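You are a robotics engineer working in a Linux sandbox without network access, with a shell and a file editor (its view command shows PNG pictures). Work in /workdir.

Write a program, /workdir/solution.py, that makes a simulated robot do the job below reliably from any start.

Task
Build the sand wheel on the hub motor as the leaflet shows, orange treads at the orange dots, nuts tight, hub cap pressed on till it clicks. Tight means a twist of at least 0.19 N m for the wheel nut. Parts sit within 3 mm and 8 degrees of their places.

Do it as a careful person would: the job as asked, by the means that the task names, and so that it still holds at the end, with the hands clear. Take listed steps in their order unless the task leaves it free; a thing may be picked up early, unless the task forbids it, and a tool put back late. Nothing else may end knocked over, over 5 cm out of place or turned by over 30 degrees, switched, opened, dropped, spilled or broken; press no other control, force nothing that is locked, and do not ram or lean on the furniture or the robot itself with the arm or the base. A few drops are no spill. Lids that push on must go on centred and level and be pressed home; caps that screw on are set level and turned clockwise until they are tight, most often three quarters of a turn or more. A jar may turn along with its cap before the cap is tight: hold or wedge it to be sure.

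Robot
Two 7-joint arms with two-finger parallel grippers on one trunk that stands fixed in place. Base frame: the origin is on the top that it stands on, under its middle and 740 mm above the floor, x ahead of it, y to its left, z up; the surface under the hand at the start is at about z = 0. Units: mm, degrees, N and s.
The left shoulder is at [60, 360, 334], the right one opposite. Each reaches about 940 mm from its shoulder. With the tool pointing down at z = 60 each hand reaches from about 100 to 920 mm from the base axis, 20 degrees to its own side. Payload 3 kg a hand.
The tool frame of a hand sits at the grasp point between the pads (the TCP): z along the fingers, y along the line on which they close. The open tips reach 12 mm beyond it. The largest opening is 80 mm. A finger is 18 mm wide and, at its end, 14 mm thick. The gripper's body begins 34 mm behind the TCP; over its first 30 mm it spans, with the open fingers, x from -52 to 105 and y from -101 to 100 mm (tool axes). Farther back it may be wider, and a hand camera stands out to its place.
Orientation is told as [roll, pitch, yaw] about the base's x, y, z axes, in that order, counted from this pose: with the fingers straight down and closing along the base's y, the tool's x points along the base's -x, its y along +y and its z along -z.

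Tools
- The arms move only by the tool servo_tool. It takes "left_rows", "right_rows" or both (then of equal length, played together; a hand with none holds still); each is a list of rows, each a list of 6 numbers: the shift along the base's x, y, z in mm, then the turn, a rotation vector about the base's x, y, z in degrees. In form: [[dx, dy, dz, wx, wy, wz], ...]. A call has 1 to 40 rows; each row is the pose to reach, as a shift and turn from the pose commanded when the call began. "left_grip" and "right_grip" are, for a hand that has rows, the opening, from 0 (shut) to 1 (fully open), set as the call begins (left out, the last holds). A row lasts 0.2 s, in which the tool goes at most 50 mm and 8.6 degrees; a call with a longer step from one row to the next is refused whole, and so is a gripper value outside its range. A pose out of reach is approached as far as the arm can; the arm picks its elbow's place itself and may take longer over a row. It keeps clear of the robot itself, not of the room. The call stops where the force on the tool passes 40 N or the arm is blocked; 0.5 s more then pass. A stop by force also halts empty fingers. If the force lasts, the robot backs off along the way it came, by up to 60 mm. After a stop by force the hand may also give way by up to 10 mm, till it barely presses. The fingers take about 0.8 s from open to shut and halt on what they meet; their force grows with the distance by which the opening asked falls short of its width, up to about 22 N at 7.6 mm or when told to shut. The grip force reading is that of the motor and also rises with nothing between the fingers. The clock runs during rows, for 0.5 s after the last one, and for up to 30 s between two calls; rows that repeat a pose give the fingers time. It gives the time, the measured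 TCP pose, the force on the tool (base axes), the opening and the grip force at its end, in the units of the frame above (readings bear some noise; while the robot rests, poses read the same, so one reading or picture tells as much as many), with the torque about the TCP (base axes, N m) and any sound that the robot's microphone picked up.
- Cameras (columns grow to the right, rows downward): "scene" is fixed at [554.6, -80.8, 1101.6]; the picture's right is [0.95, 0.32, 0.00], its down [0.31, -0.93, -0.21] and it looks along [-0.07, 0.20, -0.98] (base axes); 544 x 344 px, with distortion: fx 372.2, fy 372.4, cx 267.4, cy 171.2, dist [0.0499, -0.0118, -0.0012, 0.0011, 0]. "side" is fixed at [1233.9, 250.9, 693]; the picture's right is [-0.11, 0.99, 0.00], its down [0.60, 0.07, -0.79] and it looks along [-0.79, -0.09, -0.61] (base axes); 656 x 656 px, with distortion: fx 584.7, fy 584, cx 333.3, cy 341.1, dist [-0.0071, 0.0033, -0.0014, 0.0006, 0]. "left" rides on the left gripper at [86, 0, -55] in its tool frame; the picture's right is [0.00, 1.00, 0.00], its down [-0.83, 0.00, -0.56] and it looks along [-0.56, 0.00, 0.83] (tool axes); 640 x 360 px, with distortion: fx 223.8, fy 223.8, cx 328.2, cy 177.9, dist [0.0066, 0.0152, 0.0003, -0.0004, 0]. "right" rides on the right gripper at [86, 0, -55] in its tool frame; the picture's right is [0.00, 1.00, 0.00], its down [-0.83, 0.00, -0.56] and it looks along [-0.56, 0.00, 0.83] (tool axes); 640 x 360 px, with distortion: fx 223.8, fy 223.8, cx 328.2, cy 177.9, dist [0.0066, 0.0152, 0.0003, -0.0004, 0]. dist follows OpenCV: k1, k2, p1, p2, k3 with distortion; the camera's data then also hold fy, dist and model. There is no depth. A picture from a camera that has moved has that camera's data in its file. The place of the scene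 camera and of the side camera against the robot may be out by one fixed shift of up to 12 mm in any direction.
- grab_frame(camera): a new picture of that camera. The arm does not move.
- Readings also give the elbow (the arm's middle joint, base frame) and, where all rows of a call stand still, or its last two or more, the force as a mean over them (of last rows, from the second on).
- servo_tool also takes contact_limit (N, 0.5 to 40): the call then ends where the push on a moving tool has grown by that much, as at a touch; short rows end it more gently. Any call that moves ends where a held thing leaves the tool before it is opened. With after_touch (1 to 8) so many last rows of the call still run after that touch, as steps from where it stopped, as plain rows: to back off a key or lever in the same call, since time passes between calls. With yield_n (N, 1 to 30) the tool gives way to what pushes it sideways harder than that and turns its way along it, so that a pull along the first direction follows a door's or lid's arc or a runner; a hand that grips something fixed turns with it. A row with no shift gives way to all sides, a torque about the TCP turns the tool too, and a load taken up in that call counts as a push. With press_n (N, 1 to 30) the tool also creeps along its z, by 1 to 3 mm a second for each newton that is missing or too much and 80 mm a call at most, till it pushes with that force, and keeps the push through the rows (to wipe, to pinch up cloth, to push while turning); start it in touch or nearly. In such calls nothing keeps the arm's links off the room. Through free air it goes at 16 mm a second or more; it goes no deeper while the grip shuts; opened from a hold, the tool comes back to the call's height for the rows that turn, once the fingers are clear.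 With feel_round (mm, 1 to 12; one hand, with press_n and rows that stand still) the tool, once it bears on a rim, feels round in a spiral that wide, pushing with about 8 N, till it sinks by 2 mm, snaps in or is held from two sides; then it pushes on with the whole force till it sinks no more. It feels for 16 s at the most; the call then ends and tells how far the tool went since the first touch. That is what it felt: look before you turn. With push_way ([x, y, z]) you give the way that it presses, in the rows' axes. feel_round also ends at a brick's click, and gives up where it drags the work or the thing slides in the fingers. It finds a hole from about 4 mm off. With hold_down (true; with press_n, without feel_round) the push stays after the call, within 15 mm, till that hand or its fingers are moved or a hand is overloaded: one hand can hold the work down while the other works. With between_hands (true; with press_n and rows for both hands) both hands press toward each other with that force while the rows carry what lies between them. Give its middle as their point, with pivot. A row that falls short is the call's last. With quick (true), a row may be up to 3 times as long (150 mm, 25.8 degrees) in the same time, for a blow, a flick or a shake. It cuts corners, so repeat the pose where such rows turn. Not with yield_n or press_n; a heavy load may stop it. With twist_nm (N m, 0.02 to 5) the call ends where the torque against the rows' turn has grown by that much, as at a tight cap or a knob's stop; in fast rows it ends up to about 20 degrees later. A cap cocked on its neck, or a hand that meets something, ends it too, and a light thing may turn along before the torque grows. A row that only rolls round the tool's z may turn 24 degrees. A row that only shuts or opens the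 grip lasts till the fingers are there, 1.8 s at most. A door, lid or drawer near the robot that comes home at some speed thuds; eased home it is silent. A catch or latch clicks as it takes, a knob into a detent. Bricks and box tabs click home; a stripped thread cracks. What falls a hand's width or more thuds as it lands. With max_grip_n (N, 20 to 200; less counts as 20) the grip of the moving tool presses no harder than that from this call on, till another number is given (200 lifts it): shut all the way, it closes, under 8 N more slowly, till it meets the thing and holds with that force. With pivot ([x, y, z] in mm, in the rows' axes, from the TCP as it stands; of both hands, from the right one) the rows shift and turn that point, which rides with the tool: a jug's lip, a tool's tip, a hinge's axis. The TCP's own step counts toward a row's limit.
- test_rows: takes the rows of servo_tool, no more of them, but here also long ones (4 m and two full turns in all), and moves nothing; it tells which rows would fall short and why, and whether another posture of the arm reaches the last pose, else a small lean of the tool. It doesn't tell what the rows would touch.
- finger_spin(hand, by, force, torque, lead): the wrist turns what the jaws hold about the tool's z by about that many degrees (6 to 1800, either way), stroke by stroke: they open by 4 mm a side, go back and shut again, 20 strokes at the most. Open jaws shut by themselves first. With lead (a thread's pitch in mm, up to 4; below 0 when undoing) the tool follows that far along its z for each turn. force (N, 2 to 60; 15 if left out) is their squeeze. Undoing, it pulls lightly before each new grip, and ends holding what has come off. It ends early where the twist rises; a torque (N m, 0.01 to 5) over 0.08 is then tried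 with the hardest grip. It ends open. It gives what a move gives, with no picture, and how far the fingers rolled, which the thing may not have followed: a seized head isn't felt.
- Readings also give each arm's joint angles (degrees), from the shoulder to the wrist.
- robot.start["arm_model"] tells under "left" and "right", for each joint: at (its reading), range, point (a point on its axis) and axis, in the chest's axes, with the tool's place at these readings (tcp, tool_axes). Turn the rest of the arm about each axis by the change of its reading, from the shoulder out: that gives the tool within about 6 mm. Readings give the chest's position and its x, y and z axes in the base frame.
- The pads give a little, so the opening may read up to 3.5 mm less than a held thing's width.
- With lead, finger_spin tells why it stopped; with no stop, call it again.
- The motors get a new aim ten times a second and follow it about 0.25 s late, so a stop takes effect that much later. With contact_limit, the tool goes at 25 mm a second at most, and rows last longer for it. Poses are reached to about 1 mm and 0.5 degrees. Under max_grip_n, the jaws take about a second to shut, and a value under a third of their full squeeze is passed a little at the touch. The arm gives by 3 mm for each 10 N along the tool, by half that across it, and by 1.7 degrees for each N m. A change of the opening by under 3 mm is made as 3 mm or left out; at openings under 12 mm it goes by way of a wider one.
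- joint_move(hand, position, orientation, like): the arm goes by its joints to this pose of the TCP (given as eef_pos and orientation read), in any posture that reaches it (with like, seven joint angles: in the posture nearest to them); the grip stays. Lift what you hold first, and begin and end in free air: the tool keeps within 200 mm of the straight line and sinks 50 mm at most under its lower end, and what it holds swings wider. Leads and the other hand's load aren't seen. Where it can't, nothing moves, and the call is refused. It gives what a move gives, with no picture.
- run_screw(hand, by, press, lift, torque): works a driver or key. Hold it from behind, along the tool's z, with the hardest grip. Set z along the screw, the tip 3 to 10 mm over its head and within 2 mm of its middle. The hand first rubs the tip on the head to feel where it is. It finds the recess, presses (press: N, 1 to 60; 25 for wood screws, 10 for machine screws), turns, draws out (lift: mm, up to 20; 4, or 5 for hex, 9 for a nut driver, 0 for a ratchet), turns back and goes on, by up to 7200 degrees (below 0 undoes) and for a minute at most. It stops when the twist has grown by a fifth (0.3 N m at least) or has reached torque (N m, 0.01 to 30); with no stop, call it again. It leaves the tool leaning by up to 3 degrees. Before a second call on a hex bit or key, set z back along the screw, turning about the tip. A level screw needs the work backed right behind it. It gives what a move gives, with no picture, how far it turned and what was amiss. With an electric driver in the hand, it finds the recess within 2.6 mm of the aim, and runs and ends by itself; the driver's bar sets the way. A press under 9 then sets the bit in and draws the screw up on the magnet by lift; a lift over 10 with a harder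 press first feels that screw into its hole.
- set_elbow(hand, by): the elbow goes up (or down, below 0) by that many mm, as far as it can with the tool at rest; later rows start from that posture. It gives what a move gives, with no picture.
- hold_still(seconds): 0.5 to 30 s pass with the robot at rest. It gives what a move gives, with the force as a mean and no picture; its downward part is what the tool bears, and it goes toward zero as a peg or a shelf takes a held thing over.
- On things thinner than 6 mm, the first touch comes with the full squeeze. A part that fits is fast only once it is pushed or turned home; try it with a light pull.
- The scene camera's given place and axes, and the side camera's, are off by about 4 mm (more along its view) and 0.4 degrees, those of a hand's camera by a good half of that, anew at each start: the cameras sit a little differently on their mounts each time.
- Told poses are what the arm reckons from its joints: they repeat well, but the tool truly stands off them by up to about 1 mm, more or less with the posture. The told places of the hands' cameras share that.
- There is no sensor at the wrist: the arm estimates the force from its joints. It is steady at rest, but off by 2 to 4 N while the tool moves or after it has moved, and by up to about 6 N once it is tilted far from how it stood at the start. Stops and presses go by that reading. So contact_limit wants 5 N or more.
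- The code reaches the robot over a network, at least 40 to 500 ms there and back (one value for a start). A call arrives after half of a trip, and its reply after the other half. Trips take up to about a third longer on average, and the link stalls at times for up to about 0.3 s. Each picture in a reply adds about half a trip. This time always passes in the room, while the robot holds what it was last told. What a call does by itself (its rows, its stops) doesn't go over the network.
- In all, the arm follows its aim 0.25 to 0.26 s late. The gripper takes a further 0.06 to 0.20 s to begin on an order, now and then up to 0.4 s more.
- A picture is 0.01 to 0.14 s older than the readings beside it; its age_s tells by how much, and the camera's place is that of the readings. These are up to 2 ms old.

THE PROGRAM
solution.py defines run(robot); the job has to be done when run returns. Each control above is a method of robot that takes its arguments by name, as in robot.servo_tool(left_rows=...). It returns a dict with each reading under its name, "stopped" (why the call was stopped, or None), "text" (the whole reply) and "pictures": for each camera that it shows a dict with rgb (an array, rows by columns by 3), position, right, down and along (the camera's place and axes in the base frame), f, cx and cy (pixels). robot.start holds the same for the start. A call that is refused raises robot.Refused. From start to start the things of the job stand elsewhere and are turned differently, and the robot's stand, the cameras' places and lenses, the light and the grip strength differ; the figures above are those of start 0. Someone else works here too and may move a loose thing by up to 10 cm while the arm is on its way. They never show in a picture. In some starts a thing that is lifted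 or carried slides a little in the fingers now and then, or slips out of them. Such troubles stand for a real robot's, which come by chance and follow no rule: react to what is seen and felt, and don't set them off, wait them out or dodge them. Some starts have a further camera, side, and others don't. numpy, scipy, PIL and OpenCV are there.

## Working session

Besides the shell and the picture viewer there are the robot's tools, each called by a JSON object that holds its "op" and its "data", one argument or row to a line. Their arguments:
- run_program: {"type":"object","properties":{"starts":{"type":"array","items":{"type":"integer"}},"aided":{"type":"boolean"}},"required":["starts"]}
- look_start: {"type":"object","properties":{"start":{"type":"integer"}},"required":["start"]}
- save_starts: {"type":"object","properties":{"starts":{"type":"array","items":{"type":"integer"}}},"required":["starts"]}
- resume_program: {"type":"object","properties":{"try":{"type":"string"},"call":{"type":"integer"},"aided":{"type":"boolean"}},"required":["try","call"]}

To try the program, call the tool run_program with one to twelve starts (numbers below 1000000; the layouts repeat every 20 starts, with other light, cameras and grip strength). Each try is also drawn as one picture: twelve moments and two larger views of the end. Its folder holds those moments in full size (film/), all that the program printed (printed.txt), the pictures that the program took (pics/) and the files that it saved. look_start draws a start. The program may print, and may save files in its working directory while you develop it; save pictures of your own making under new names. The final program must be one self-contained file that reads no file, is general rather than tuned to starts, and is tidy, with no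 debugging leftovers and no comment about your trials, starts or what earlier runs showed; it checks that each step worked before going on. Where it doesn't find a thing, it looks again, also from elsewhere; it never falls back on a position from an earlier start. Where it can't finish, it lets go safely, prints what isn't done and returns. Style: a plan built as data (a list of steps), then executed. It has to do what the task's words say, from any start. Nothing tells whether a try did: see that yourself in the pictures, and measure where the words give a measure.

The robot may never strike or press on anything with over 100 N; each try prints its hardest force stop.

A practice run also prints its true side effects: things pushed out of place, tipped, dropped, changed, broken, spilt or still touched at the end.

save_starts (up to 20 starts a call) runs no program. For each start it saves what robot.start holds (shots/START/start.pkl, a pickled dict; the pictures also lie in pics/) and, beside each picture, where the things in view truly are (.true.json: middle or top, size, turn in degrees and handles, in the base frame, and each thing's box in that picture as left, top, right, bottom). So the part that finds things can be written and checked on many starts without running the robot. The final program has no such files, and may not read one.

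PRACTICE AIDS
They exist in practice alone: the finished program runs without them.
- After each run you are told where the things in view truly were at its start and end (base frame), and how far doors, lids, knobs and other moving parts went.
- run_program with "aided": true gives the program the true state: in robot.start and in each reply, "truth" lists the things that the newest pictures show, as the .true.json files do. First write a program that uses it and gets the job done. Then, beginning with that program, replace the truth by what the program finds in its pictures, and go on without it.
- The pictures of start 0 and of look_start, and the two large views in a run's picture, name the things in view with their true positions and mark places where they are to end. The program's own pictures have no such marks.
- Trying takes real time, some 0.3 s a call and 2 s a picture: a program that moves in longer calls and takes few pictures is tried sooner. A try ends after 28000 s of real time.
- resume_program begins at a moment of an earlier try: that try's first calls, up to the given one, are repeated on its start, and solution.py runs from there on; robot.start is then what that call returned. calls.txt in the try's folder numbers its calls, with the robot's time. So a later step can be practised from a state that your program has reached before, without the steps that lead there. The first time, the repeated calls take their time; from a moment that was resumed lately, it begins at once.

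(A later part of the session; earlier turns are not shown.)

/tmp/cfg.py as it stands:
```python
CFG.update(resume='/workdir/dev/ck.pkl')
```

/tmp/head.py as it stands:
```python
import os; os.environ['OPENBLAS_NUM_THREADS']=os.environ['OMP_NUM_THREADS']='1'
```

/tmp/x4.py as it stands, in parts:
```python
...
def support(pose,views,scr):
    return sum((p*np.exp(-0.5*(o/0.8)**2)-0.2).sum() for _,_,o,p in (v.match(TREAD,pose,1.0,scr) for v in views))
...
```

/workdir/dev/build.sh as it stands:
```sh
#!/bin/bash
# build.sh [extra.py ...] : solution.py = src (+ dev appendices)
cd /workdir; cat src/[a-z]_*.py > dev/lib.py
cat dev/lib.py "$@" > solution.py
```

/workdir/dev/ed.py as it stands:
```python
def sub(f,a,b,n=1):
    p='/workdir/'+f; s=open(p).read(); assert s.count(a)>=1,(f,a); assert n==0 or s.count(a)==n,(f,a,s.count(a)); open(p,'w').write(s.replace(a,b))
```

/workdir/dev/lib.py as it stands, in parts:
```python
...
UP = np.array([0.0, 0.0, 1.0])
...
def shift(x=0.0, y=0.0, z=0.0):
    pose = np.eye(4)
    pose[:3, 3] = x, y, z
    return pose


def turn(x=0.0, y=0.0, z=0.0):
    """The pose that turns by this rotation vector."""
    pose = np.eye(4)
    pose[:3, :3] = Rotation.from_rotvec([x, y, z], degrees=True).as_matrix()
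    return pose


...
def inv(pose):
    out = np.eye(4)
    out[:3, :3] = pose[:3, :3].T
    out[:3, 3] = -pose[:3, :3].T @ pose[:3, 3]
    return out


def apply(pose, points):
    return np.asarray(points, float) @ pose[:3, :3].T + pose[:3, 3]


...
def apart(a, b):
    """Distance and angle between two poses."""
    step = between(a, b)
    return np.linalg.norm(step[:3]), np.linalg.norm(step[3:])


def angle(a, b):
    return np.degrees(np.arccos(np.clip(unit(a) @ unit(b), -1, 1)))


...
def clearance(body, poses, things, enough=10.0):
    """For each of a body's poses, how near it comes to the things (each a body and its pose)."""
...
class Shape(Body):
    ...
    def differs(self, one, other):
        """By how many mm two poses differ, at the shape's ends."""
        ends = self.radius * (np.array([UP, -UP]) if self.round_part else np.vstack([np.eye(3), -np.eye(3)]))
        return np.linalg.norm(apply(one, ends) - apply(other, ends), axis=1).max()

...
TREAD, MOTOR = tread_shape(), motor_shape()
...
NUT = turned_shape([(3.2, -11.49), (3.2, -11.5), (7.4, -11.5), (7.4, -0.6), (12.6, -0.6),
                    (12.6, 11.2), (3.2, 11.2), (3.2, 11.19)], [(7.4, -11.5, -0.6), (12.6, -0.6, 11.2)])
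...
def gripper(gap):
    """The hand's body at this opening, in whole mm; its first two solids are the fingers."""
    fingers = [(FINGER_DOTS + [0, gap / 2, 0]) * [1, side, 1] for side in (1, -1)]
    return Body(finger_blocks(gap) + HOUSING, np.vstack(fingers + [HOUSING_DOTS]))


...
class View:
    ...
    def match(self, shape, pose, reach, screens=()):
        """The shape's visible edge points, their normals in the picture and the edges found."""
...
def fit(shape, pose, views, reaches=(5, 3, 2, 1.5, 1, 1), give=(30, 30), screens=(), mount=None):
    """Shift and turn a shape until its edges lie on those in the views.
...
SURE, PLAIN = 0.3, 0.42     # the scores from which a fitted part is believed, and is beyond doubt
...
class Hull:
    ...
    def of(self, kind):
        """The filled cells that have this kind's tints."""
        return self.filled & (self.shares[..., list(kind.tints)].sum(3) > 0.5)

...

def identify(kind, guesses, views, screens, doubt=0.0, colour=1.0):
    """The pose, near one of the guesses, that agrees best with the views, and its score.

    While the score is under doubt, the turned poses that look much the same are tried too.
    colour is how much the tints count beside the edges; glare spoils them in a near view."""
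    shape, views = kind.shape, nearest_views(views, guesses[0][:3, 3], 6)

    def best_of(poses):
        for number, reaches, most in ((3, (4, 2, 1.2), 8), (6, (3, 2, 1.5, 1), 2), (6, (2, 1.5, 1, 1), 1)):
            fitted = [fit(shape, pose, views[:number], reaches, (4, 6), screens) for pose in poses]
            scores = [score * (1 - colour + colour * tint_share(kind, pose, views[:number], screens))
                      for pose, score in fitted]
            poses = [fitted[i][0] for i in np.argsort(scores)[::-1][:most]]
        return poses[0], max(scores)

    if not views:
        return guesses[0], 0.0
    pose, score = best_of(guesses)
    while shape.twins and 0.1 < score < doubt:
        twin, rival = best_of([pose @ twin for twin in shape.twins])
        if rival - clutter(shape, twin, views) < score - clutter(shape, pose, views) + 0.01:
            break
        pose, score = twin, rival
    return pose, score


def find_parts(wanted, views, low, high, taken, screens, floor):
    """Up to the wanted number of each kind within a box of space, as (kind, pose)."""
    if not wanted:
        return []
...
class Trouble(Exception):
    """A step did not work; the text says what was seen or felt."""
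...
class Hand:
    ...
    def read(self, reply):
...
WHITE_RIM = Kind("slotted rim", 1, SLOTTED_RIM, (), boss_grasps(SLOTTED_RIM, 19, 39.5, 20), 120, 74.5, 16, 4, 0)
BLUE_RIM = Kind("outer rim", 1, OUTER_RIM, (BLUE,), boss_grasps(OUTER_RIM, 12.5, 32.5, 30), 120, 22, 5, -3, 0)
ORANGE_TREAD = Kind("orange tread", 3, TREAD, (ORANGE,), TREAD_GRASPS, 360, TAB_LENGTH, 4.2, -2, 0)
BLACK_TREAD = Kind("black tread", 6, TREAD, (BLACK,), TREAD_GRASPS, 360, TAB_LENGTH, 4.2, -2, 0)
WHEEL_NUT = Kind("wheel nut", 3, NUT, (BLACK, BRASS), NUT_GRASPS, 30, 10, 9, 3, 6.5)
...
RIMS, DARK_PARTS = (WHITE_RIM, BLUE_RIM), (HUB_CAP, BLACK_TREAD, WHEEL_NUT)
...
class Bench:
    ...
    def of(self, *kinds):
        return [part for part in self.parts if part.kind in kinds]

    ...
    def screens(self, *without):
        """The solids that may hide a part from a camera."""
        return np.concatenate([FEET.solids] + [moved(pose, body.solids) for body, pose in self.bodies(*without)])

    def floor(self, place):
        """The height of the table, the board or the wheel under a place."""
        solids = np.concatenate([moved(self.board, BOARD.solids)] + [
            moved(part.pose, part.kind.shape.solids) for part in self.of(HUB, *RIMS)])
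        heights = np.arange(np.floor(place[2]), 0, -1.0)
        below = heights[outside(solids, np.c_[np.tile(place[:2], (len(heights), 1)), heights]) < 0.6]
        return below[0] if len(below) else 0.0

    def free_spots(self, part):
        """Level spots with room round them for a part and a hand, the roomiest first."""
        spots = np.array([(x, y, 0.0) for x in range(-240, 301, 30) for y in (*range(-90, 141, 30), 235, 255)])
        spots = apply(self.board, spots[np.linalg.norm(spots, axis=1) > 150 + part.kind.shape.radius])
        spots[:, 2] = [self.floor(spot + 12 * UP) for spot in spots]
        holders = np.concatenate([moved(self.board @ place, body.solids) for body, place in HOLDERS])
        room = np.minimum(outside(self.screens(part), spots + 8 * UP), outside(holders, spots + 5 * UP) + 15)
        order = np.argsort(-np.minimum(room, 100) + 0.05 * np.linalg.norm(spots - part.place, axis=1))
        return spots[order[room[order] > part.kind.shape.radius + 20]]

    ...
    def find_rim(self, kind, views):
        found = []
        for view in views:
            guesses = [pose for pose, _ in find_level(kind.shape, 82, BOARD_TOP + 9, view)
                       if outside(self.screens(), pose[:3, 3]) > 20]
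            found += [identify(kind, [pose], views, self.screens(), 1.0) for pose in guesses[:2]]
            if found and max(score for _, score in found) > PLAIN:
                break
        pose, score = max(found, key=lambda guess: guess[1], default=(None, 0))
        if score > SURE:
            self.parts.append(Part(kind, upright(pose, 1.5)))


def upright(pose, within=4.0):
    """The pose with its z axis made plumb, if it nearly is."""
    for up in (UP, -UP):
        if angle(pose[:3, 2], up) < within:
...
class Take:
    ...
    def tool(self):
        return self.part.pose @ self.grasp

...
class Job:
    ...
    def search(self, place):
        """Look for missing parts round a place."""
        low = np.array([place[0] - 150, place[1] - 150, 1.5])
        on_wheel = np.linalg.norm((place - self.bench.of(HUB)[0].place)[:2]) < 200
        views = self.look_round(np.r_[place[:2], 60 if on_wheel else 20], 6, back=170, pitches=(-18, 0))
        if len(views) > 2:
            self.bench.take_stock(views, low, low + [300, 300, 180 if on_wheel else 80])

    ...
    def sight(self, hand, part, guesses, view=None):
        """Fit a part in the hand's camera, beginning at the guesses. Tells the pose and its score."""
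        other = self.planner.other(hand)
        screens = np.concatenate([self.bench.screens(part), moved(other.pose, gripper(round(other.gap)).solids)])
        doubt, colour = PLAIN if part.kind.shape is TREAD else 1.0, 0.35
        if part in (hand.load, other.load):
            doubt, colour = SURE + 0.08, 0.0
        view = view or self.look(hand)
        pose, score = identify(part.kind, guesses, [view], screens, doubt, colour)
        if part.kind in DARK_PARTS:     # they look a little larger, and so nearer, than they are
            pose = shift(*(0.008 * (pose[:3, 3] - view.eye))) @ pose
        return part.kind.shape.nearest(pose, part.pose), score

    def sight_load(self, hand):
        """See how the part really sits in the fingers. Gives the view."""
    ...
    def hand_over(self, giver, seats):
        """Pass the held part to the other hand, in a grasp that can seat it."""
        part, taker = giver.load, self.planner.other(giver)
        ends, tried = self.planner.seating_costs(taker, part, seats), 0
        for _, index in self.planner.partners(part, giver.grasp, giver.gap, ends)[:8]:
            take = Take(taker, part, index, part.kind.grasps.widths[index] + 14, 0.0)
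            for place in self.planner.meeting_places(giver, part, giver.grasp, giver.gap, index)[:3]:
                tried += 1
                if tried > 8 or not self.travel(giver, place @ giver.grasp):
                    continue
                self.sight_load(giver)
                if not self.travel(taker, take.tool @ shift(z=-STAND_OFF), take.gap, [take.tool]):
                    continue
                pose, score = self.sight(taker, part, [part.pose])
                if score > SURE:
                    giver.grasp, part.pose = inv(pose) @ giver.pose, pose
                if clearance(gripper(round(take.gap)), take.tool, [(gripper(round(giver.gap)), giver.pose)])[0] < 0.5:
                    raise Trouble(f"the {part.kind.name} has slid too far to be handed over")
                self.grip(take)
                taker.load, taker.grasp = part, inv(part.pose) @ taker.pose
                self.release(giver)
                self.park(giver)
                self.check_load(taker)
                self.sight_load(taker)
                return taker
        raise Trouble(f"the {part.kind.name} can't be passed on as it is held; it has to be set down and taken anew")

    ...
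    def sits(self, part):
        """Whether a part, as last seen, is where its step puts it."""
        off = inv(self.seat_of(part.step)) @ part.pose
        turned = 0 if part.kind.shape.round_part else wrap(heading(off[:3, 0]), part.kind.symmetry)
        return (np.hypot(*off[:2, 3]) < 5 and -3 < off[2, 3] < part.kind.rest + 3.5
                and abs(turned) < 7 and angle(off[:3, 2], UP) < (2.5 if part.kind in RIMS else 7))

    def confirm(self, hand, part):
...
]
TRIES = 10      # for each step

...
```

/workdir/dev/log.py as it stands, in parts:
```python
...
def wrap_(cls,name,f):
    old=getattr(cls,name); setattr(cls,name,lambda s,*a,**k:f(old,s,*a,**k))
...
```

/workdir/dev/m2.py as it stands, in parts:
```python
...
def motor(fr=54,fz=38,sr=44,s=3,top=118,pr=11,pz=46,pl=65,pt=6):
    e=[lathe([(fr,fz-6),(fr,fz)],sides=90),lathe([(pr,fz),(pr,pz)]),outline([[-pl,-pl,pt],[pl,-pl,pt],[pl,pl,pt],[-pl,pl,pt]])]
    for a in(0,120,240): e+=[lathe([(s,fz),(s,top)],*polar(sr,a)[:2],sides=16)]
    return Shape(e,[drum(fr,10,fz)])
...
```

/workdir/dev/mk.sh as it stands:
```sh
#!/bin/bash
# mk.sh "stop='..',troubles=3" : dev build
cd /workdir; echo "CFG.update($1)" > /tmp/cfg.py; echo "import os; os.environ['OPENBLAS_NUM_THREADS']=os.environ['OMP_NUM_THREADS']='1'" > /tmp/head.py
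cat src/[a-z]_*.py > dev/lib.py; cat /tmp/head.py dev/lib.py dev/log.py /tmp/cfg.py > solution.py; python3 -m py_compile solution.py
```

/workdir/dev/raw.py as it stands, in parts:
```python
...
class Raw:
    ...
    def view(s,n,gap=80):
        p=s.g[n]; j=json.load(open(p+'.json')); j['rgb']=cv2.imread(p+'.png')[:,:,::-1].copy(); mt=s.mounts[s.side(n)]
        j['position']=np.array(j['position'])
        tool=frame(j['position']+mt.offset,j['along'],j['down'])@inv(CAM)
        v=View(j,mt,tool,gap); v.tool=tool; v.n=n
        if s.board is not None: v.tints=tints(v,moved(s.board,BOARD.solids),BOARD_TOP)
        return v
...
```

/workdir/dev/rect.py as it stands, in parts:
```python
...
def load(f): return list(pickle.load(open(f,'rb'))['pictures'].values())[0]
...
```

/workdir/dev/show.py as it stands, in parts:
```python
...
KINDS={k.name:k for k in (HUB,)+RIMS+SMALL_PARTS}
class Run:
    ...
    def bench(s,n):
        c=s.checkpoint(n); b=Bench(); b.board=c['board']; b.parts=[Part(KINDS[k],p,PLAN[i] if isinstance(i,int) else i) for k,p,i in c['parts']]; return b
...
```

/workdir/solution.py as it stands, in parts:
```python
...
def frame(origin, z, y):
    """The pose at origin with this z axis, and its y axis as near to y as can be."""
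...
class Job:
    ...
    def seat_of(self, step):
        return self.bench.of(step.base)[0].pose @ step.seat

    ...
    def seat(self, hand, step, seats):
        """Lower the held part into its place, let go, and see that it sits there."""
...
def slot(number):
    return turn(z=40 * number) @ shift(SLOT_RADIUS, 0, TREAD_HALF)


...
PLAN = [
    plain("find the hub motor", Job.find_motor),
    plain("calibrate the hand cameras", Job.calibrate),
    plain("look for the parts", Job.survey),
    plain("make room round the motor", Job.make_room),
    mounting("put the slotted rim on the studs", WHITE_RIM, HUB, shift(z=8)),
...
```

```bash
cd /workdir && rm -rf dev/src_047 && cp -r src dev/src_047 && python3 - <<'EOF'
import sys; sys.path.insert(0,'dev')
from ed import sub
sub('src/d_find.py','''def identify(kind, guesses''','''def support(shape, pose, views, screens):
    """How much the views speak for a pose: each edge point counts for it where it is found, and else against it."""
    matches = [view.match(shape, pose, 1.0, screens) for view in views]
    return sum(np.sum(plain * np.exp(-0.5 * (offset / 0.8) ** 2) - 0.2) for _, _, offset, plain in matches)


def identify(kind, guesses''')
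sub('src/d_find.py','''        pose, score = twin, rival
    return pose, score
''','''        pose, score = twin, rival
    if shape is TREAD and score > 0.1:      # upside down, it scores well too: only its tab and chevron differ
        flipped = fit(shape, pose @ turn(x=180), views, (1.5, 1, 1), (2, 2), screens)[0]
        if support(shape, flipped, views, screens) > support(shape, pose, views, screens) + 5 * np.sqrt(len(views)):
            return best_of([flipped])
    return pose, score
''')
sub('src/f_bench.py','30), 120, 22, 5, -3, 0)','30), 120, 22, 3, -3, 0)')
sub('src/f_bench.py','''    def free_spots(self, part):''','''    def surfaced(self, shape, pose, eye):
        """The pose of a thing seen from the eye, drawn nearer if it would dip into the floor."""
        points, ray = apply(pose, shape.points), eye - pose[:3, 3]
        lowest = points[points[:, 2].argmin()]
        sunk = self.floor(np.r_[lowest[:2], pose[2, 3]]) - lowest[2]
        return shift(*(np.clip(sunk, 0, 5) * ray / max(ray[2], 40))) @ pose

    def free_spots(self, part):''')
sub('src/h_job.py','''            pose = shift(*(0.008 * (pose[:3, 3] - view.eye))) @ pose
''','''            pose = shift(*(0.008 * (pose[:3, 3] - view.eye))) @ pose
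        if part.kind is WHEEL_NUT and pose[2, 3] < 40:
            pose = self.bench.surfaced(NUT, pose, view.eye)
''')
sub('src/h_job.py','''        if score > SURE:
            part.pose, hand.grasp = pose, inv(pose) @ hand.pose
        return view
''','''        if score > SURE:
            overturned = angle(pose[:3, 2], part.pose[:3, 2]) > 70
            part.pose, hand.grasp = pose, inv(pose) @ hand.pose
            if overturned:
                raise Trouble(f"the {part.kind.name} is held another way up than was thought")
        return view
''')
sub('src/h_job.py','''                if clearance(gripper(round(take.gap)), take.tool, [(gripper(round(giver.gap)), giver.pose)])[0] < 0.5:
''','''                room = clearance(gripper(round(take.gap)), take.tool, [(gripper(round(giver.gap)), giver.pose)])[0]
                if room < 0.5 or apart(taker.aim, take.tool)[1] > 70:
''')
sub('src/h_job.py','''        return (np.hypot(*off[:2, 3]) < 5 and -3 < off[2, 3] < part.kind.rest + 3.5
                and abs(turned) < 7 and angle(off[:3, 2], UP) < (2.5 if part.kind in RIMS else 7))
''','''        rise, tilt = (2, 1.8) if part.kind in RIMS else (3.5, 7)
        return (np.hypot(*off[:2, 3]) < 5 and -3 < off[2, 3] < part.kind.rest + rise
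                and abs(turned) < 7 and angle(off[:3, 2], UP) < tilt)
''')
sub('src/z_run.py','TRIES = 10 ','TRIES = 12 ')
EOF
cat src/[a-z]_*.py > dev/lib.py; awk 'length>120' dev/lib.py; cat dev/ev.py | head -40; cat dev/mkck.py
```

```text
# ev.py N ... : run the finder on the survey datasets
import sys; args=sys.argv[1:]; sys.argv=['x']; exec(open('/workdir/dev/show.py').read())
import time,re
cv2.setNumThreads(1); np.set_printoptions(precision=1)
def terr(kind,pose,truth):
    c=apply(pose,[3.6,0,-3.85] if kind.shape is TREAD else [0,0,{'slotted rim':6,'outer rim':1.5,'hub motor':14}.get(kind.name,0)])
    T=[t for t in truth if t['name']==kind.name]
    if not T: return 99,0,None
    t=min(T,key=lambda t:np.linalg.norm(c-t['centre'])); return np.linalg.norm(c-t['centre']),angle(pose[:3,2],UP)-t['tilt'],t
def dataset(n):
    R=Run(glob.glob(f'/workdir/runs/02[12]_start{n}')[0].split('/')[-1])
    ns=eval(re.search(r'stock \d+ views (\[.*\])',open(R.dir+'/log.txt').read()).group(1))
    views=[R.view(k) for k in ns]; b=R.bench(ns[0])
    truth=list({(t['name'],tuple(t['centre'])):t for v in views for t in v.truth if t['name'] in KINDS}.values())
    return R,views,b,truth
for n in args:
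    R,views,b,truth=dataset(int(n)); t0=time.time()
    b.take_stock(views,np.array([0,-140,1.5]),np.array([930,340,75])); t0=time.time()-t0; out=[]; seen=[]; low={}
    for p in b.loose():
        e,a,t=terr(p.kind,p.pose,truth); sc=identify(p.kind,[p.pose],views,b.screens(p))[1]
        if e>2.5 or abs(a)>5: out.append(f'WRONG {p.kind.name} {p.place.round()} e{e:.1f} a{a:.0f} sc{sc:.2f}')
        else: seen.append(t['centre']); low[p.kind.name[0:2]]=min(low.get(p.kind.name[0:2],1),round(float(sc),2))
    if b.missing(): out+=[f"MISS {t['name']} {t['centre']} t{t['tilt']}" for t in truth if t['name']!='hub motor' and min(np.linalg.norm(np.subtract(t['centre'],c)) for c in seen)>3]
    print(n,f'{t0:.0f}s',*[f'{k}{v}' for k,v in low.items()],*out,flush=True)
    pickle.dump([(p.kind.name,p.pose) for p in b.parts],open(f'/workdir/dev/lay{int(n)%20}.pkl','wb'))
# mkck.py RUN n : checkpoint at or before call n -> dev/ck.pkl
import pickle,sys
d=pickle.load(open(f'/workdir/runs/{sys.argv[1]}/dbg.pkl','rb'))['ck']; k=max(k for k in d if k<=int(sys.argv[2])); open('/workdir/dev/ck.pkl','wb').write(d[k]); print('call',k)
```

```bash
cd /workdir && cat > dev/flip3.py <<'EOF'
import sys; runs=sys.argv[1:]; sys.argv=['x']; exec(open('/workdir/dev/show.py').read())
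import re
cv2.setNumThreads(1); tot=np.zeros(6,int); leads=[]
for run in runs:
    R=Run(run); log=open(R.dir+'/log.txt').read()
    m=re.search(r'^ *(\d+) +\d+ check the treads',log,re.M); e=re.search(r'^ *(\d+) +\d+ put the outer rim',log,re.M)
    if m and e:
        ns=[n for n in R.meta if int(m.group(1))<n<=int(e.group(1))][:4]; views=[R.view(n) for n in ns]; b=R.bench(ns[0])
        for p in b.of(ORANGE_TREAD,BLACK_TREAD):
            q,s=identify(p.kind,[p.pose],views,b.screens(p),SURE,0.5); w,s2=identify(p.kind,[p.pose@turn(x=180)],views,b.screens(p),SURE,0.5)
            tot[:3]+=1,q[2,2]<0.9,w[2,2]<0.9
    for n,k,before,pose,score in R.fits:
        if n<=0 or 'tread' not in k or n not in R.meta or score<SURE: continue
        v=R.view(n); kind=KINDS[k]; T=[t for t in (v.truth or []) if t['name']==k]
        if not T: continue
        d=[min(np.linalg.norm(apply(p,[3.6,0,-3.85])-t['centre']) for t in T) for p in (pose,pose@turn(x=180))]
        if d[0]>d[1]: continue
        held=np.linalg.norm(pose[:3,3]-v.tool[:3,3])<35 or pose[2,3]>140
        b=R.bench(n); scr=b.screens(*[p for p in b.of(kind) if np.linalg.norm(p.place-pose[:3,3])<25])
        g=before if TREAD.differs(before,pose)<7 else pose
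        q,s=identify(kind,[g],[v],scr,0,0 if held else .35); w,_=identify(kind,[g@turn(x=180)],[v],scr,0,0 if held else .35)
        bad=apart(q,pose)[1]>60; tot[3:]+=1,bad,apart(w,pose)[1]>60
        if bad: print('FALSE FLIP',run,n,held,round(score,2),round(s,2))
print('check: n, false flips, missed | single: n, false flips, missed',tot)
EOF
(python3 dev/flip3.py $(ls runs | grep ^028) > /tmp/o1 2>&1; python3 dev/ev.py $(seq 20 29) >> /tmp/o1 2>&1) &
(python3 dev/flip3.py $(ls runs | grep ^031) > /tmp/o2 2>&1; python3 dev/ev.py $(seq 30 39) >> /tmp/o2 2>&1); wait; cat /tmp/o1 /tmp/o2
```

```text
Still running in the background as job /tmp/bash_jobs.1000/e76b1aa5628b (pid 12471).
```

```bash
cat /tmp/o1 /tmp/o2; ps aux | grep -E "ev.py|flip3" | grep -v grep | cut -c1-150
```

```text
FALSE FLIP 028_start78 210 True 0.52 0.53
check: n, false flips, missed | single: n, false flips, missed [108   0   0 759   1  85]
20 82s sl0.7 ou0.54 or0.53 hu0.52 bl0.53 wh0.58
21 79s sl0.69 ou0.54 or0.54 hu0.55 bl0.57 wh0.58
22 74s sl0.65 ou0.5 or0.53 hu0.48 bl0.49 wh0.48
23 88s sl0.63 ou0.5 or0.48 hu0.52 bl0.41 wh0.5
24 107s sl0.59 ou0.5 or0.5 hu0.54 bl0.51 wh0.53
25 99s sl0.73 ou0.51 or0.53 hu0.57 bl0.54 wh0.55
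26 70s sl0.66 ou0.52 or0.56 hu0.52 bl0.52 wh0.52
27 94s sl0.67 ou0.52 or0.53 hu0.54 bl0.5 wh0.54
28 68s sl0.67 ou0.53 or0.54 hu0.57 bl0.51 wh0.61
check: n, false flips, missed | single: n, false flips, missed [108   0   0 767   0  69]
30 82s sl0.63 ou0.54 or0.55 hu0.55 bl0.5 wh0.56
31 84s sl0.67 ou0.53 or0.5 hu0.52 bl0.44 wh0.52
32 76s sl0.6 ou0.5 or0.52 hu0.47 bl0.49 wh0.54
33 97s sl0.64 ou0.49 or0.5 hu0.47 bl0.47 wh0.48
34 89s sl0.63 ou0.52 or0.51 hu0.6 bl0.44 wh0.57
35 71s sl0.64 ou0.52 or0.49 hu0.46 bl0.41 wh0.49
36 76s sl0.69 ou0.54 or0.54 hu0.57 bl0.54 wh0.59
37 64s sl0.68 ou0.55 or0.54 hu0.58 bl0.52 wh0.59
38 74s sl0.64 ou0.49 or0.46 bl0.41 wh0.51 WRONG hub cap [ 88. 203.  14.] e2.8 a0 sc0.47
39 88s sl0.67 ou0.52 or0.51 hu0.57 bl0.49 wh0.47
```

{"op": "save_starts", "data": {
  "starts": [134]
}}

```text
shots/134: start.pkl, pics/000_scene.true.json, pics/000_right.true.json, pics/000_left.true.json, pics/000_side.true.json
```

```bash
cd /workdir && tail -2 /tmp/o1; cat > dev/ck134.py <<'EOF'
exec(open('/workdir/dev/raw.py').read())
R=Raw('048_start134'); rim=R.motor@shift(z=8); held=sys.argv[1]=='held'
st=pickle.load(open('/workdir/shots/134/start.pkl','rb')); st={k:v for k,v in st.items() if k not in('pictures','truth')}
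idx={s.words:i for i,s in enumerate(PLAN)}
parts=[('hub motor',R.motor,'fixed'),('slotted rim',rim,idx['put the slotted rim on the studs'])]
for n in range(9):
    k='black' if n%3 else 'orange'; parts.append((k+' tread',rim@slot(n),idx[f"put {'a' if n%3 else 'an'} {k} tread in slot {n+1}"]))
done=list(range(idx['check the treads'])); loads=[(None,None)]*2
if held:
    v=R.view(523,26); p=identify(BLACK_TREAD,[frame([640.8,120.7,213.5],[0,-0.8,-0.6],v.tool[:3,0]*s) for s in(1,-1)],[v],np.zeros((0,14,4)),0,0)
    print(p[1],p[0][:3,3],p[0][:3,2]); p=p[0]@turn(x=180)
    parts[-1]=('black tread',p,None); done=done[:-1]; loads=[(len(parts)-1,inv(p)@v.tool),(None,None)]; print(loads[0][1])
parts+=[(k,p,None) for k,p in pickle.load(open('/workdir/dev/lay14.pkl','rb')) if k in('outer rim','wheel nut','hub cap')]
print([(k,p[:3,3].round()) for k,p,_ in parts[-5:]])
pickle.dump(dict(n=int(sys.argv[2]),start=st,board=R.board,parts=parts,done=done,lost=[],mounts=[R.mounts[s].__dict__ for s in('left','right')],loads=loads),open('/workdir/dev/ck.pkl','wb'))
EOF
python3 dev/ck134.py held 478; sed -n 476,480p runs/048_start134/calls.txt
dev/mk.sh "resume='/workdir/dev/ck.pkl',stop='set nut 1',troubles=7"
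cat >> solution.py <<'EOF'
_first=[1]
def _tidy(old,s):
    if _first:
        _first.pop(); step=next(x for x in PLAN if x.words.endswith('slot 9')); s.seat(s.hands[0],step,s.seat_of(step)[None]); raise Halt
    old(s)
wrap_(Job,'tidy_up',_tidy)
EOF
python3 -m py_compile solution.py
```

```text
28 68s sl0.67 ou0.53 or0.54 hu0.57 bl0.51 wh0.61
29 75s sl0.64 ou0.5 or0.5 hu0.59 bl0.42 wh0.52
0.4721754692552624 [640.8 120.7 213.5] [-0.  -0.8 -0.6]
[[-0.   1.  -0.   4.3]
 [ 1.   0.  -0.  -1.6]
 [-0.  -0.  -1.  14. ]
 [ 0.   0.   0.   1. ]]
[('outer rim', array([189., -37.,  21.])), ('hub cap', array([ 35., 173.,  12.])), ('wheel nut', array([215., 208.,  12.])), ('wheel nut', array([294., 236.,  11.])), ('wheel nut', array([316., 152.,  23.]))]
476 764.0 s test_rows
477 766.2 s servo_tool
478 768.3 s servo_tool
479 768.5 s grab_frame
480 768.9 s test_rowsbash: dev/mk.sh: Permission denied
```

```bash
cd /workdir && bash dev/mk.sh "resume='/workdir/dev/ck.pkl',stop='set nut 1',troubles=7" && cat >> solution.py <<'EOF'
_first=[1]
def _tidy(old,s):
    if _first:
        _first.pop(); step=next(x for x in PLAN if x.words.endswith('slot 9')); s.seat(s.hands[0],step,s.seat_of(step)[None]); raise Halt
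    old(s)
wrap_(Job,'tidy_up',_tidy)
EOF
python3 -m py_compile solution.py; grep -c "def support" solution.py; grep -c "_first=\[1\]" solution.py
```

```text
1
1
```

{"op": "resume_program", "data": {
  "try": "048_start134",
  "call": 478,
  "aided": true
}}

```text
start 134: the program ran to its end; ended at 903 s after 92 calls; force stops 0; side effects: none; picture: runs/050_start134/film.png
truly, at the start (base frame, mm): slotted rim middle [712.0, -38.0, 25.0], turned -160.0 degrees; orange tread middle [687.0, 89.0, 41.0], turned 90.0 degrees; black tread middle [770.0, 89.0, 41.0], turned 90.0 degrees; black tread middle [559.0, 70.0, 40.0], turned -80.0 degrees; orange tread middle [542.0, 129.0, 25.0], turned 173.0 degrees; black tread middle [757.0, 213.0, 20.0], turned 127.0 degrees; black tread middle [635.0, 125.0, 25.0], turned -170.0 degrees; orange tread middle [213.0, 89.0, 41.0], turned 90.0 degrees; black tread middle [357.0, 75.0, 25.0], turned 10.0 degrees; black tread middle [130.0, 89.0, 41.0], turned 90.0 degrees; outer rim middle [188.0, -38.0, 23.0], turned 165.0 degrees; wheel nut middle [315.0, 152.0, 23.0], turned 180.0 degrees; wheel nut middle [292.0, 236.0, 12.0], turned 91.0 degrees; wheel nut middle [213.0, 208.0, 12.0], turned 174.0 degrees; hub cap middle [33.0, 172.0, 12.0], turned -164.0 degrees; wheel leaflet middle [468.0, -276.0, 133.0], turned 171.0 degrees
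truly, at the end (base frame, mm): slotted rim middle [450.0, 10.0, 71.0], turned 180.0 degrees; orange tread middle [450.0, 85.0, 86.0], turned 90.0 degrees; black tread middle [402.0, 67.0, 86.0], turned 130.0 degrees; black tread middle [377.0, 24.0, 86.0], turned 169.0 degrees; orange tread middle [514.0, -27.0, 86.0], turned -30.0 degrees; black tread middle [475.0, -59.0, 86.0], turned -70.0 degrees; black tread middle [497.0, 68.0, 86.0], turned 50.0 degrees; orange tread middle [385.0, -26.0, 86.0], turned -150.0 degrees; black tread middle [523.0, 23.0, 86.0], turned 10.0 degrees; black tread middle [424.0, -59.0, 86.0], turned -111.0 degrees; outer rim middle [450.0, 10.0, 122.0], turned 180.0 degrees; wheel nut middle [315.0, 152.0, 23.0], turned -180.0 degrees; wheel nut middle [292.0, 236.0, 12.0], turned 91.0 degrees; wheel nut middle [213.0, 208.0, 12.0], turned 174.0 degrees; hub cap middle [33.0, 172.0, 12.0], turned -164.0 degrees; hub motor middle [450.0, 10.0, 71.0], turned -180.0 degrees
done 16/28 troubles 1 cpu 14 real 147 MB 137
```

```bash
cd /workdir; grep -vE "anchor|   got |elbow" runs/050_start134/log.txt | cut -c1-150; sed -n 499,503p runs/048_start134/calls.txt
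```

```text
 478     0 put a black tread in slot 9 [cpu 2 real 0]
 482   772    see lH black tread 0.45 n1 d[  1.5  -1.4  -2.2 114.2 138.1   0.3] terr [ 0.7 -0.2 -1.1] tilt 179/179
 482   772   trouble: the black tread is held another way up than was thought [cpu 2 real 4]
 482   772 put a black tread in slot 9 [cpu 2 real 4]
 482   772    SET_DOWN
 485   775    see lH black tread 0.43 n1 d[ 0.1 -0.5  0.1  0.2  0.4 -0.3] terr [ 0.7  0.2 -0.1] tilt 179/180
 491   784    see l  black tread 0.50 n1 d[-0.1  0.2  0.8 -0.  -0.7  0.1] terr [-0.2  0.1  0.2] tilt 179/180
 494   787    see l  black tread 0.49 n1 d[ 0.2 -0.1  0.2 -0.1  0.1 -0. ] terr [-0.   0.   0.4] tilt 180/180
 494   787    grip l black tread at [602. 264.  26.] w26 lean 0 gap+14 cost 0.6 spot [  5.1  -0.  -17. ] along [0. 0. 1.]
 500   796    see lH black tread 0.47 n1 d[ 0.7  0.3 -0.6  0.2  0.5  0.4] terr [0.6 0.5 0.1] tilt 179/179
 500   796    HAND_OVER
 506   804    see lH black tread 0.50 n1 d[-0.5 -0.6 -0.  -0.   0.  -0. ] terr [-0.3 -0.5 -0.3] tilt 90/90
 511   810    see r  black tread 0.53 n1 d[ 1.5  1.6 -0.4 -0.9  1.1  0.4] terr [ 1.1  1.  -0.7] tilt 89/90
 511   810    grip r black tread at [642. 120. 215.] w26 lean 89 gap+14 cost 0.0 spot [ 5.1  0.  17. ] along [ 0.  0. -1.]
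 522   825    see rH black tread 0.52 n1 d[-1.8 -1.8 -0.4  0.6 -0.2  1.1] terr [-0.8 -0.8 -0. ] tilt 89/89
 528   833    see rH black tread 0.48 n1 d[ 0.6 -0.   0.8  0.8  0.5 -0.2] terr [ 0.5 -0.9 -0.6] tilt 1/1
 531   837    see rH black tread 0.49 n1 d[ 0.5 -0.3  0.8 -0.1 -0.2  0.2] terr [ 1.1 -0.9  0.1] tilt 0/0
 533   841    let go at [ 0.7  0.4  0.9 -0.2 -0.2  0.1] F [-2.3, -1.7, 8.5]
 536   845    see r  black tread 0.52 n1 d[ 0.6  0.3  1.9  0.2 -0.  -0.2] terr [ 1.3 -0.7  1.1] tilt 0/0
 536   845 check the treads [cpu 6 real 76]
 548   864 put the outer rim on [cpu 10 real 92]
 553   877    see l  outer rim 0.54 n1 d[-0.5 -1.1 -0.3 -0.5 -0.  -0. ] terr [ 0.7 -0.5 -1.2] tilt 0/0
 553   877    grip l outer rim at [189. -38.  20.] w32 lean 0 gap+14 cost 2.7 spot [ 0.   0.  15.5] along [ 0.  0. -1.]
 559   887    see lH outer rim 0.48 n1 d[-0.6 -0.5  1.1 -0.  -0.4  1.5] terr [ 0.2 -1.4 -0. ] tilt 0/0
 562   891    see lH outer rim 0.53 n1 d[-0.1  0.7  0.1 -0.2  0.2 -1.2] terr [ 0.3 -0.2  0.1] tilt 0/0
 565   894    see lH outer rim 0.53 n1 d[ 0.2  0.2  0.3  0.  -0.1 -0.4] terr [ 0.  -0.8 -0.4] tilt 0/0
 567   899    let go at [-0.3 -0.1 -0.5  0.2 -0.2 -0.1] F [-0.5, 0.1, 5.1]
 570   903    see l  outer rim 0.58 n1 d[-0.1  0.1 -0.8 -0.  -0.1 -0.2] terr [ 0.3 -0.1 -0.4] tilt 0/0
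 570   903 set nut 1 on its stud [cpu 14 real 147]
499 795.2 s test_rows
500 798.5 s servo_tool
501 798.6 s grab_frame
502 799.4 s test_rows
503 805.6 s servo_tool
```

```bash
cd /workdir && python3 dev/ck134.py seated 500 && bash dev/mk.sh "resume='/workdir/dev/ck.pkl',stop='set nut 1',troubles=7" && grep -c "_first" solution.py
```

```text
[('outer rim', array([189., -37.,  21.])), ('hub cap', array([ 35., 173.,  12.])), ('wheel nut', array([215., 208.,  12.])), ('wheel nut', array([294., 236.,  11.])), ('wheel nut', array([316., 152.,  23.]))]
0
```

{"op": "resume_program", "data": {
  "try": "048_start134",
  "call": 500,
  "aided": true
}}

```text
start 134: the program ran to its end; ended at 949 s after 92 calls; force stops 0; side effects: none; picture: runs/051_start134/film.png
truly, at the start (base frame, mm): slotted rim middle [712.0, -38.0, 25.0], turned -160.0 degrees; orange tread middle [687.0, 89.0, 41.0], turned 90.0 degrees; black tread middle [770.0, 89.0, 41.0], turned 90.0 degrees; black tread middle [559.0, 70.0, 40.0], turned -80.0 degrees; orange tread middle [542.0, 129.0, 25.0], turned 173.0 degrees; black tread middle [757.0, 213.0, 20.0], turned 127.0 degrees; black tread middle [635.0, 125.0, 25.0], turned -170.0 degrees; orange tread middle [213.0, 89.0, 41.0], turned 90.0 degrees; black tread middle [357.0, 75.0, 25.0], turned 10.0 degrees; black tread middle [130.0, 89.0, 41.0], turned 90.0 degrees; outer rim middle [188.0, -38.0, 23.0], turned 165.0 degrees; wheel nut middle [315.0, 152.0, 23.0], turned 180.0 degrees; wheel nut middle [292.0, 236.0, 12.0], turned 91.0 degrees; wheel nut middle [213.0, 208.0, 12.0], turned 174.0 degrees; hub cap middle [33.0, 172.0, 12.0], turned -164.0 degrees; wheel leaflet middle [468.0, -276.0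, 133.0], turned 171.0 degrees
truly, at the end (base frame, mm): slotted rim middle [450.0, 10.0, 71.0], turned -180.0 degrees; orange tread middle [449.0, 85.0, 86.0], turned 90.0 degrees; black tread middle [402.0, 67.0, 86.0], turned 130.0 degrees; black tread middle [377.0, 23.0, 86.0], turned 169.0 degrees; orange tread middle [514.0, -27.0, 86.0], turned -30.0 degrees; black tread middle [475.0, -60.0, 86.0], turned -70.0 degrees; black tread middle [497.0, 68.0, 86.0], turned 50.0 degrees; orange tread middle [386.0, -27.0, 86.0], turned -150.0 degrees; black tread middle [523.0, 24.0, 86.0], turned 10.0 degrees; black tread middle [424.0, -59.0, 86.0], turned -110.0 degrees; outer rim middle [451.0, 10.0, 122.0], turned 180.0 degrees; wheel nut middle [315.0, 152.0, 23.0], turned -180.0 degrees; wheel nut middle [292.0, 236.0, 12.0], turned 91.0 degrees; wheel nut middle [213.0, 208.0, 12.0], turned 174.0 degrees; hub cap middle [33.0, 172.0, 12.0], turned -164.0 degrees; hub motor middle [450.0, 10.0, 71.0], turned -180.0 degrees
done 16/28 troubles 1 cpu 17 real 163 MB 138
```

```bash
cd /workdir && grep -E "trouble|put |check" runs/051_start134/log.txt | cut -c1-120; bash dev/build.sh && cp solution.py dev/solution_052_clean.py && python3 -m py_compile solution.py && awk 'length>120' solution.py | wc -l && diff dev/solution_047_clean.py solution.py | grep -c '^[<>]'; grep -nE "open\(|pickle|truth|CFG|_first" solution.py; python3 -m pyflakes solution.py 2>&1 | head -3
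```

```text
 500     0 check the treads [cpu 1 real 0]
 512   821   trouble: not in place: black tread at [496.  64.  90.] [cpu 5 real 21]
 512   821 put a black tread in slot 9 [cpu 5 real 21]
 557   890 check the treads [cpu 9 real 100]
 569   910 put the outer rim on [cpu 13 real 115]
0
34
python3.13: No module named pyflakes
```

{"op": "run_program", "data": {
  "starts": [148,149,150,151,152,153,154,155,156,157,158,159],
  "aided": false
}}

```text
start 148: the program ran to its end; ended at 2238 s after 963 calls; force stops 0; side effects: none; picture: runs/052_start148/film.png
truly, at the start (base frame, mm): slotted rim middle [739.0, -32.0, 25.0], turned 179.0 degrees; orange tread middle [687.0, 89.0, 41.0], turned 90.0 degrees; black tread middle [770.0, 89.0, 41.0], turned 90.0 degrees; black tread middle [570.0, 50.0, 40.0], turned -118.0 degrees; orange tread middle [621.0, 224.0, 18.0], turned -104.0 degrees; black tread middle [740.0, 208.0, 16.0], turned -12.0 degrees; black tread middle [660.0, 199.0, 33.0], turned -40.0 degrees; orange tread middle [213.0, 89.0, 41.0], turned 90.0 degrees; black tread middle [296.0, 89.0, 41.0], turned 90.0 degrees; black tread middle [130.0, 89.0, 41.0], turned 90.0 degrees; outer rim middle [199.0, -38.0, 23.0], turned -6.0 degrees; wheel nut middle [312.0, 235.0, 12.0], turned -27.0 degrees; wheel nut middle [239.0, 159.0, 23.0], turned -24.0 degrees; wheel nut middle [212.0, 206.0, 12.0], turned -21.0 degrees; hub cap middle [147.0, 204.0, 14.0], turned 61.0 degrees; wheel leaflet middle [540.0, -268.0, 133.0], turned -178.0 degrees
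truly, at the end (base frame, mm): slotted rim middle [450.0, 11.0, 71.0], turned 179.0 degrees; orange tread middle [451.0, 85.0, 86.0], turned 89.0 degrees; black tread middle [424.0, -58.0, 86.0], turned -110.0 degrees; black tread middle [523.0, 23.0, 86.0], turned 9.0 degrees; orange tread middle [513.0, -26.0, 86.0], turned -31.0 degrees; black tread middle [498.0, 68.0, 86.0], turned 49.0 degrees; black tread middle [403.0, 69.0, 86.0], turned 131.0 degrees; orange tread middle [385.0, -25.0, 86.0], turned -151.0 degrees; black tread middle [377.0, 25.0, 86.0], turned 170.0 degrees; black tread middle [474.0, -59.0, 86.0], turned -70.0 degrees; outer rim middle [450.0, 11.0, 121.0], turned 180.0 degrees; wheel nut middle [450.0, 55.0, 133.0], turned -161.0 degrees; wheel nut middle [411.0, -11.0, 133.0], turned -31.0 degrees; wheel nut middle [488.0, -11.0, 133.0], turned 18.0 degrees; hub cap middle [450.0, 11.0, 139.0], turned 58.0 degrees; wheel leaflet middle [540.0, -268.0, 133.0], turned -178.0 degrees
find the hub motor
calibrate the hand cameras
look for the parts
make room round the motor
put the slotted rim on the studs
put an orange tread in slot 1
put an orange tread in slot 4
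put an orange tread in slot 7
  trouble: no hand could take the orange tread at [626. 227.  20.]
put an orange tread in slot 7
  trouble: the orange tread at [624. 223.  17.] is not as it was seen before
put an orange tread in slot 7
put a black tread in slot 2
the black tread stopped 9 mm over its seat
put a black tread in slot 3
the black tread stopped 10 mm over its seat
put a black tread in slot 5
put a black tread in slot 6
put a black tread in slot 8
put a black tread in slot 9
  trouble: the black tread can't be passed on as it is held; it has to be set down and taken anew
put a black tread in slot 9
the black tread stopped 4 mm over its seat
check the treads
put the outer rim on
  trouble: the outer rim has slid too far in the fingers to be seated
put the outer rim on
set nut 1 on its stud
screw nut 1 down
set nut 2 on its stud
screw nut 2 down
set nut 3 on its stud
screw nut 3 down
tighten nut 1
  trouble: the nut does not yet bear 0.19 N m
tighten nut 1
tighten nut 2
tighten nut 3
set the hub cap on
press the hub cap home
clear the hands
The wheel is built.

start 149: the program ran to its end; ended at 2238 s after 853 calls; force stops 0; side effects: none; picture: runs/052_start149/film.png
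truly, at the start (base frame, mm): slotted rim middle [731.0, -40.0, 25.0], turned -93.0 degrees; orange tread middle [685.0, 88.0, 41.0], turned 90.0 degrees; black tread middle [770.0, 89.0, 41.0], turned 93.0 degrees; black tread middle [558.0, 57.0, 40.0], turned 49.0 degrees; orange tread middle [575.0, 204.0, 16.0], turned -58.0 degrees; black tread middle [729.0, 115.0, 31.0], turned 58.0 degrees; black tread middle [736.0, 239.0, 14.0], turned -176.0 degrees; orange tread middle [213.0, 89.0, 41.0], turned 90.0 degrees; black tread middle [296.0, 89.0, 41.0], turned 90.0 degrees; black tread middle [130.0, 89.0, 41.0], turned 90.0 degrees; outer rim middle [188.0, -38.0, 23.0], turned 165.0 degrees; wheel nut middle [315.0, 152.0, 23.0], turned 180.0 degrees; wheel nut middle [277.0, 220.0, 12.0], turned -68.0 degrees; wheel nut middle [218.0, 211.0, 12.0], turned 70.0 degrees; hub cap middle [42.0, 161.0, 12.0], turned 150.0 degrees; wheel leaflet middle [426.0, -277.0, 133.0], turned 177.0 degrees
truly, at the end (base frame, mm): slotted rim middle [450.0, 10.0, 71.0], turned 59.0 degrees; orange tread middle [451.0, 84.0, 86.0], turned 89.0 degrees; black tread middle [474.0, -61.0, 86.0], turned -70.0 degrees; black tread middle [377.0, 24.0, 86.0], turned 170.0 degrees; orange tread middle [513.0, -29.0, 86.0], turned -31.0 degrees; black tread middle [403.0, 67.0, 86.0], turned 129.0 degrees; black tread middle [498.0, 65.0, 86.0], turned 49.0 degrees; orange tread middle [385.0, -27.0, 86.0], turned -152.0 degrees; black tread middle [424.0, -60.0, 86.0], turned -111.0 degrees; black tread middle [523.0, 21.0, 86.0], turned 8.0 degrees; outer rim middle [450.0, 9.0, 121.0], turned 60.0 degrees; wheel nut middle [488.0, -13.0, 133.0], turned -151.0 degrees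; wheel nut middle [450.0, 53.0, 133.0], turned -134.0 degrees; wheel nut middle [412.0, -13.0, 133.0], turned 143.0 degrees; hub cap middle [450.0, 9.0, 139.0], turned -169.0 degrees; wheel leaflet middle [426.0, -277.0, 133.0], turned 177.0 degrees
find the hub motor
calibrate the hand cameras
look for the parts
make room round the motor
put the slotted rim on the studs
put an orange tread in slot 1
put an orange tread in slot 4
put an orange tread in slot 7
  trouble: the orange tread can't be passed on as it is held; it has to be set down and taken anew
put an orange tread in slot 7
put a black tread in slot 2
put a black tread in slot 3
put a black tread in slot 5
put a black tread in slot 6
put a black tread in slot 8
  trouble: the black tread at [725. 112.  25.] is not as it was seen before
put a black tread in slot 8
put a black tread in slot 9
  trouble: the black tread can't be passed on as it is held; it has to be set down and taken anew
put a black tread in slot 9
check the treads
put the outer rim on
set nut 1 on its stud
screw nut 1 down
set nut 2 on its stud
screw nut 2 down
set nut 3 on its stud
screw nut 3 down
tighten nut 1
tighten nut 2
tighten nut 3
set the hub cap on
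press the hub cap home
clear the hands
The wheel is built.

start 150: the program ran to its end; ended at 2253 s after 852 calls; force stops 0; side effects: none; picture: runs/052_start150/film.png
truly, at the start (base frame, mm): slotted rim middle [788.0, -101.0, 25.0], turned -180.0 degrees; orange tread middle [687.0, 89.0, 41.0], turned 90.0 degrees; black tread middle [770.0, 89.0, 41.0], turned 90.0 degrees; black tread middle [559.0, 62.0, 40.0], turned -56.0 degrees; orange tread middle [535.0, 165.0, 25.0], turned -46.0 degrees; black tread middle [808.0, 257.0, 14.0], turned 101.0 degrees; black tread middle [650.0, 223.0, 29.0], turned -62.0 degrees; orange tread middle [213.0, 89.0, 41.0], turned 90.0 degrees; black tread middle [296.0, 89.0, 41.0], turned 90.0 degrees; black tread middle [130.0, 89.0, 41.0], turned 90.0 degrees; outer rim middle [188.0, -38.0, 23.0], turned 165.0 degrees; wheel nut middle [295.0, 235.0, 12.0], turned 110.0 degrees; wheel nut middle [268.0, 149.0, 23.0], turned 74.0 degrees; wheel nut middle [217.0, 214.0, 12.0], turned 37.0 degrees; hub cap middle [161.0, 236.0, 12.0], turned -42.0 degrees; wheel leaflet middle [348.0, -248.0, 133.0], turned 179.0 degrees
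truly, at the end (base frame, mm): slotted rim middle [449.0, 10.0, 71.0], turned 179.0 degrees; orange tread middle [450.0, 84.0, 86.0], turned 89.0 degrees; black tread middle [473.0, -60.0, 86.0], turned -70.0 degrees; black tread middle [402.0, 67.0, 86.0], turned 131.0 degrees; orange tread middle [513.0, -28.0, 86.0], turned -31.0 degrees; black tread middle [497.0, 67.0, 86.0], turned 49.0 degrees; black tread middle [423.0, -59.0, 86.0], turned -111.0 degrees; orange tread middle [384.0, -26.0, 86.0], turned -151.0 degrees; black tread middle [376.0, 24.0, 86.0], turned 170.0 degrees; black tread middle [522.0, 22.0, 86.0], turned 9.0 degrees; outer rim middle [449.0, 10.0, 121.0], turned 59.0 degrees; wheel nut middle [450.0, 54.0, 133.0], turned 90.0 degrees; wheel nut middle [487.0, -13.0, 133.0], turned 9.0 degrees; wheel nut middle [411.0, -12.0, 133.0], turned -108.0 degrees; hub cap middle [449.0, 10.0, 139.0], turned -71.0 degrees; wheel leaflet middle [348.0, -248.0, 133.0], turned 179.0 degrees
find the hub motor
calibrate the hand cameras
look for the parts
make room round the motor
put the slotted rim on the studs
put an orange tread in slot 1
put an orange tread in slot 4
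put an orange tread in slot 7
  trouble: the orange tread is held another way up than was thought
put an orange tread in slot 7
put a black tread in slot 2
the black tread stopped 9 mm over its seat
put a black tread in slot 3
put a black tread in slot 5
the black tread stopped 9 mm over its seat
put a black tread in slot 6
put a black tread in slot 8
put a black tread in slot 9
check the treads
put the outer rim on
set nut 1 on its stud
screw nut 1 down
set nut 2 on its stud
screw nut 2 down
set nut 3 on its stud
screw nut 3 down
tighten nut 1
tighten nut 2
tighten nut 3
set the hub cap on
press the hub cap home
clear the hands
The wheel is built.

start 151: the program ran to its end; ended at 1555 s after 732 calls; force stops 0; side effects: none; picture: runs/052_start151/film.png
truly, at the start (base frame, mm): slotted rim middle [762.0, -38.0, 25.0], turned -160.0 degrees; orange tread middle [737.0, 89.0, 41.0], turned 90.0 degrees; black tread middle [820.0, 89.0, 41.0], turned 90.0 degrees; black tread middle [589.0, 74.0, 26.0], turned 132.0 degrees; orange tread middle [609.0, 247.0, 29.0], turned -58.0 degrees; black tread middle [820.0, 155.0, 41.0], turned 90.0 degrees; black tread middle [737.0, 155.0, 41.0], turned 90.0 degrees; orange tread middle [263.0, 89.0, 41.0], turned 90.0 degrees; black tread middle [346.0, 89.0, 41.0], turned 90.0 degrees; black tread middle [180.0, 89.0, 41.0], turned 90.0 degrees; outer rim middle [238.0, -38.0, 23.0], turned 165.0 degrees; wheel nut middle [361.0, 186.0, 23.0], turned -51.0 degrees; wheel nut middle [307.0, 168.0, 23.0], turned -101.0 degrees; wheel nut middle [228.0, 238.0, 12.0], turned 154.0 degrees; hub cap middle [127.0, 165.0, 14.0], turned -35.0 degrees; wheel leaflet middle [541.0, -270.0,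 133.0], turned -179.0 degrees
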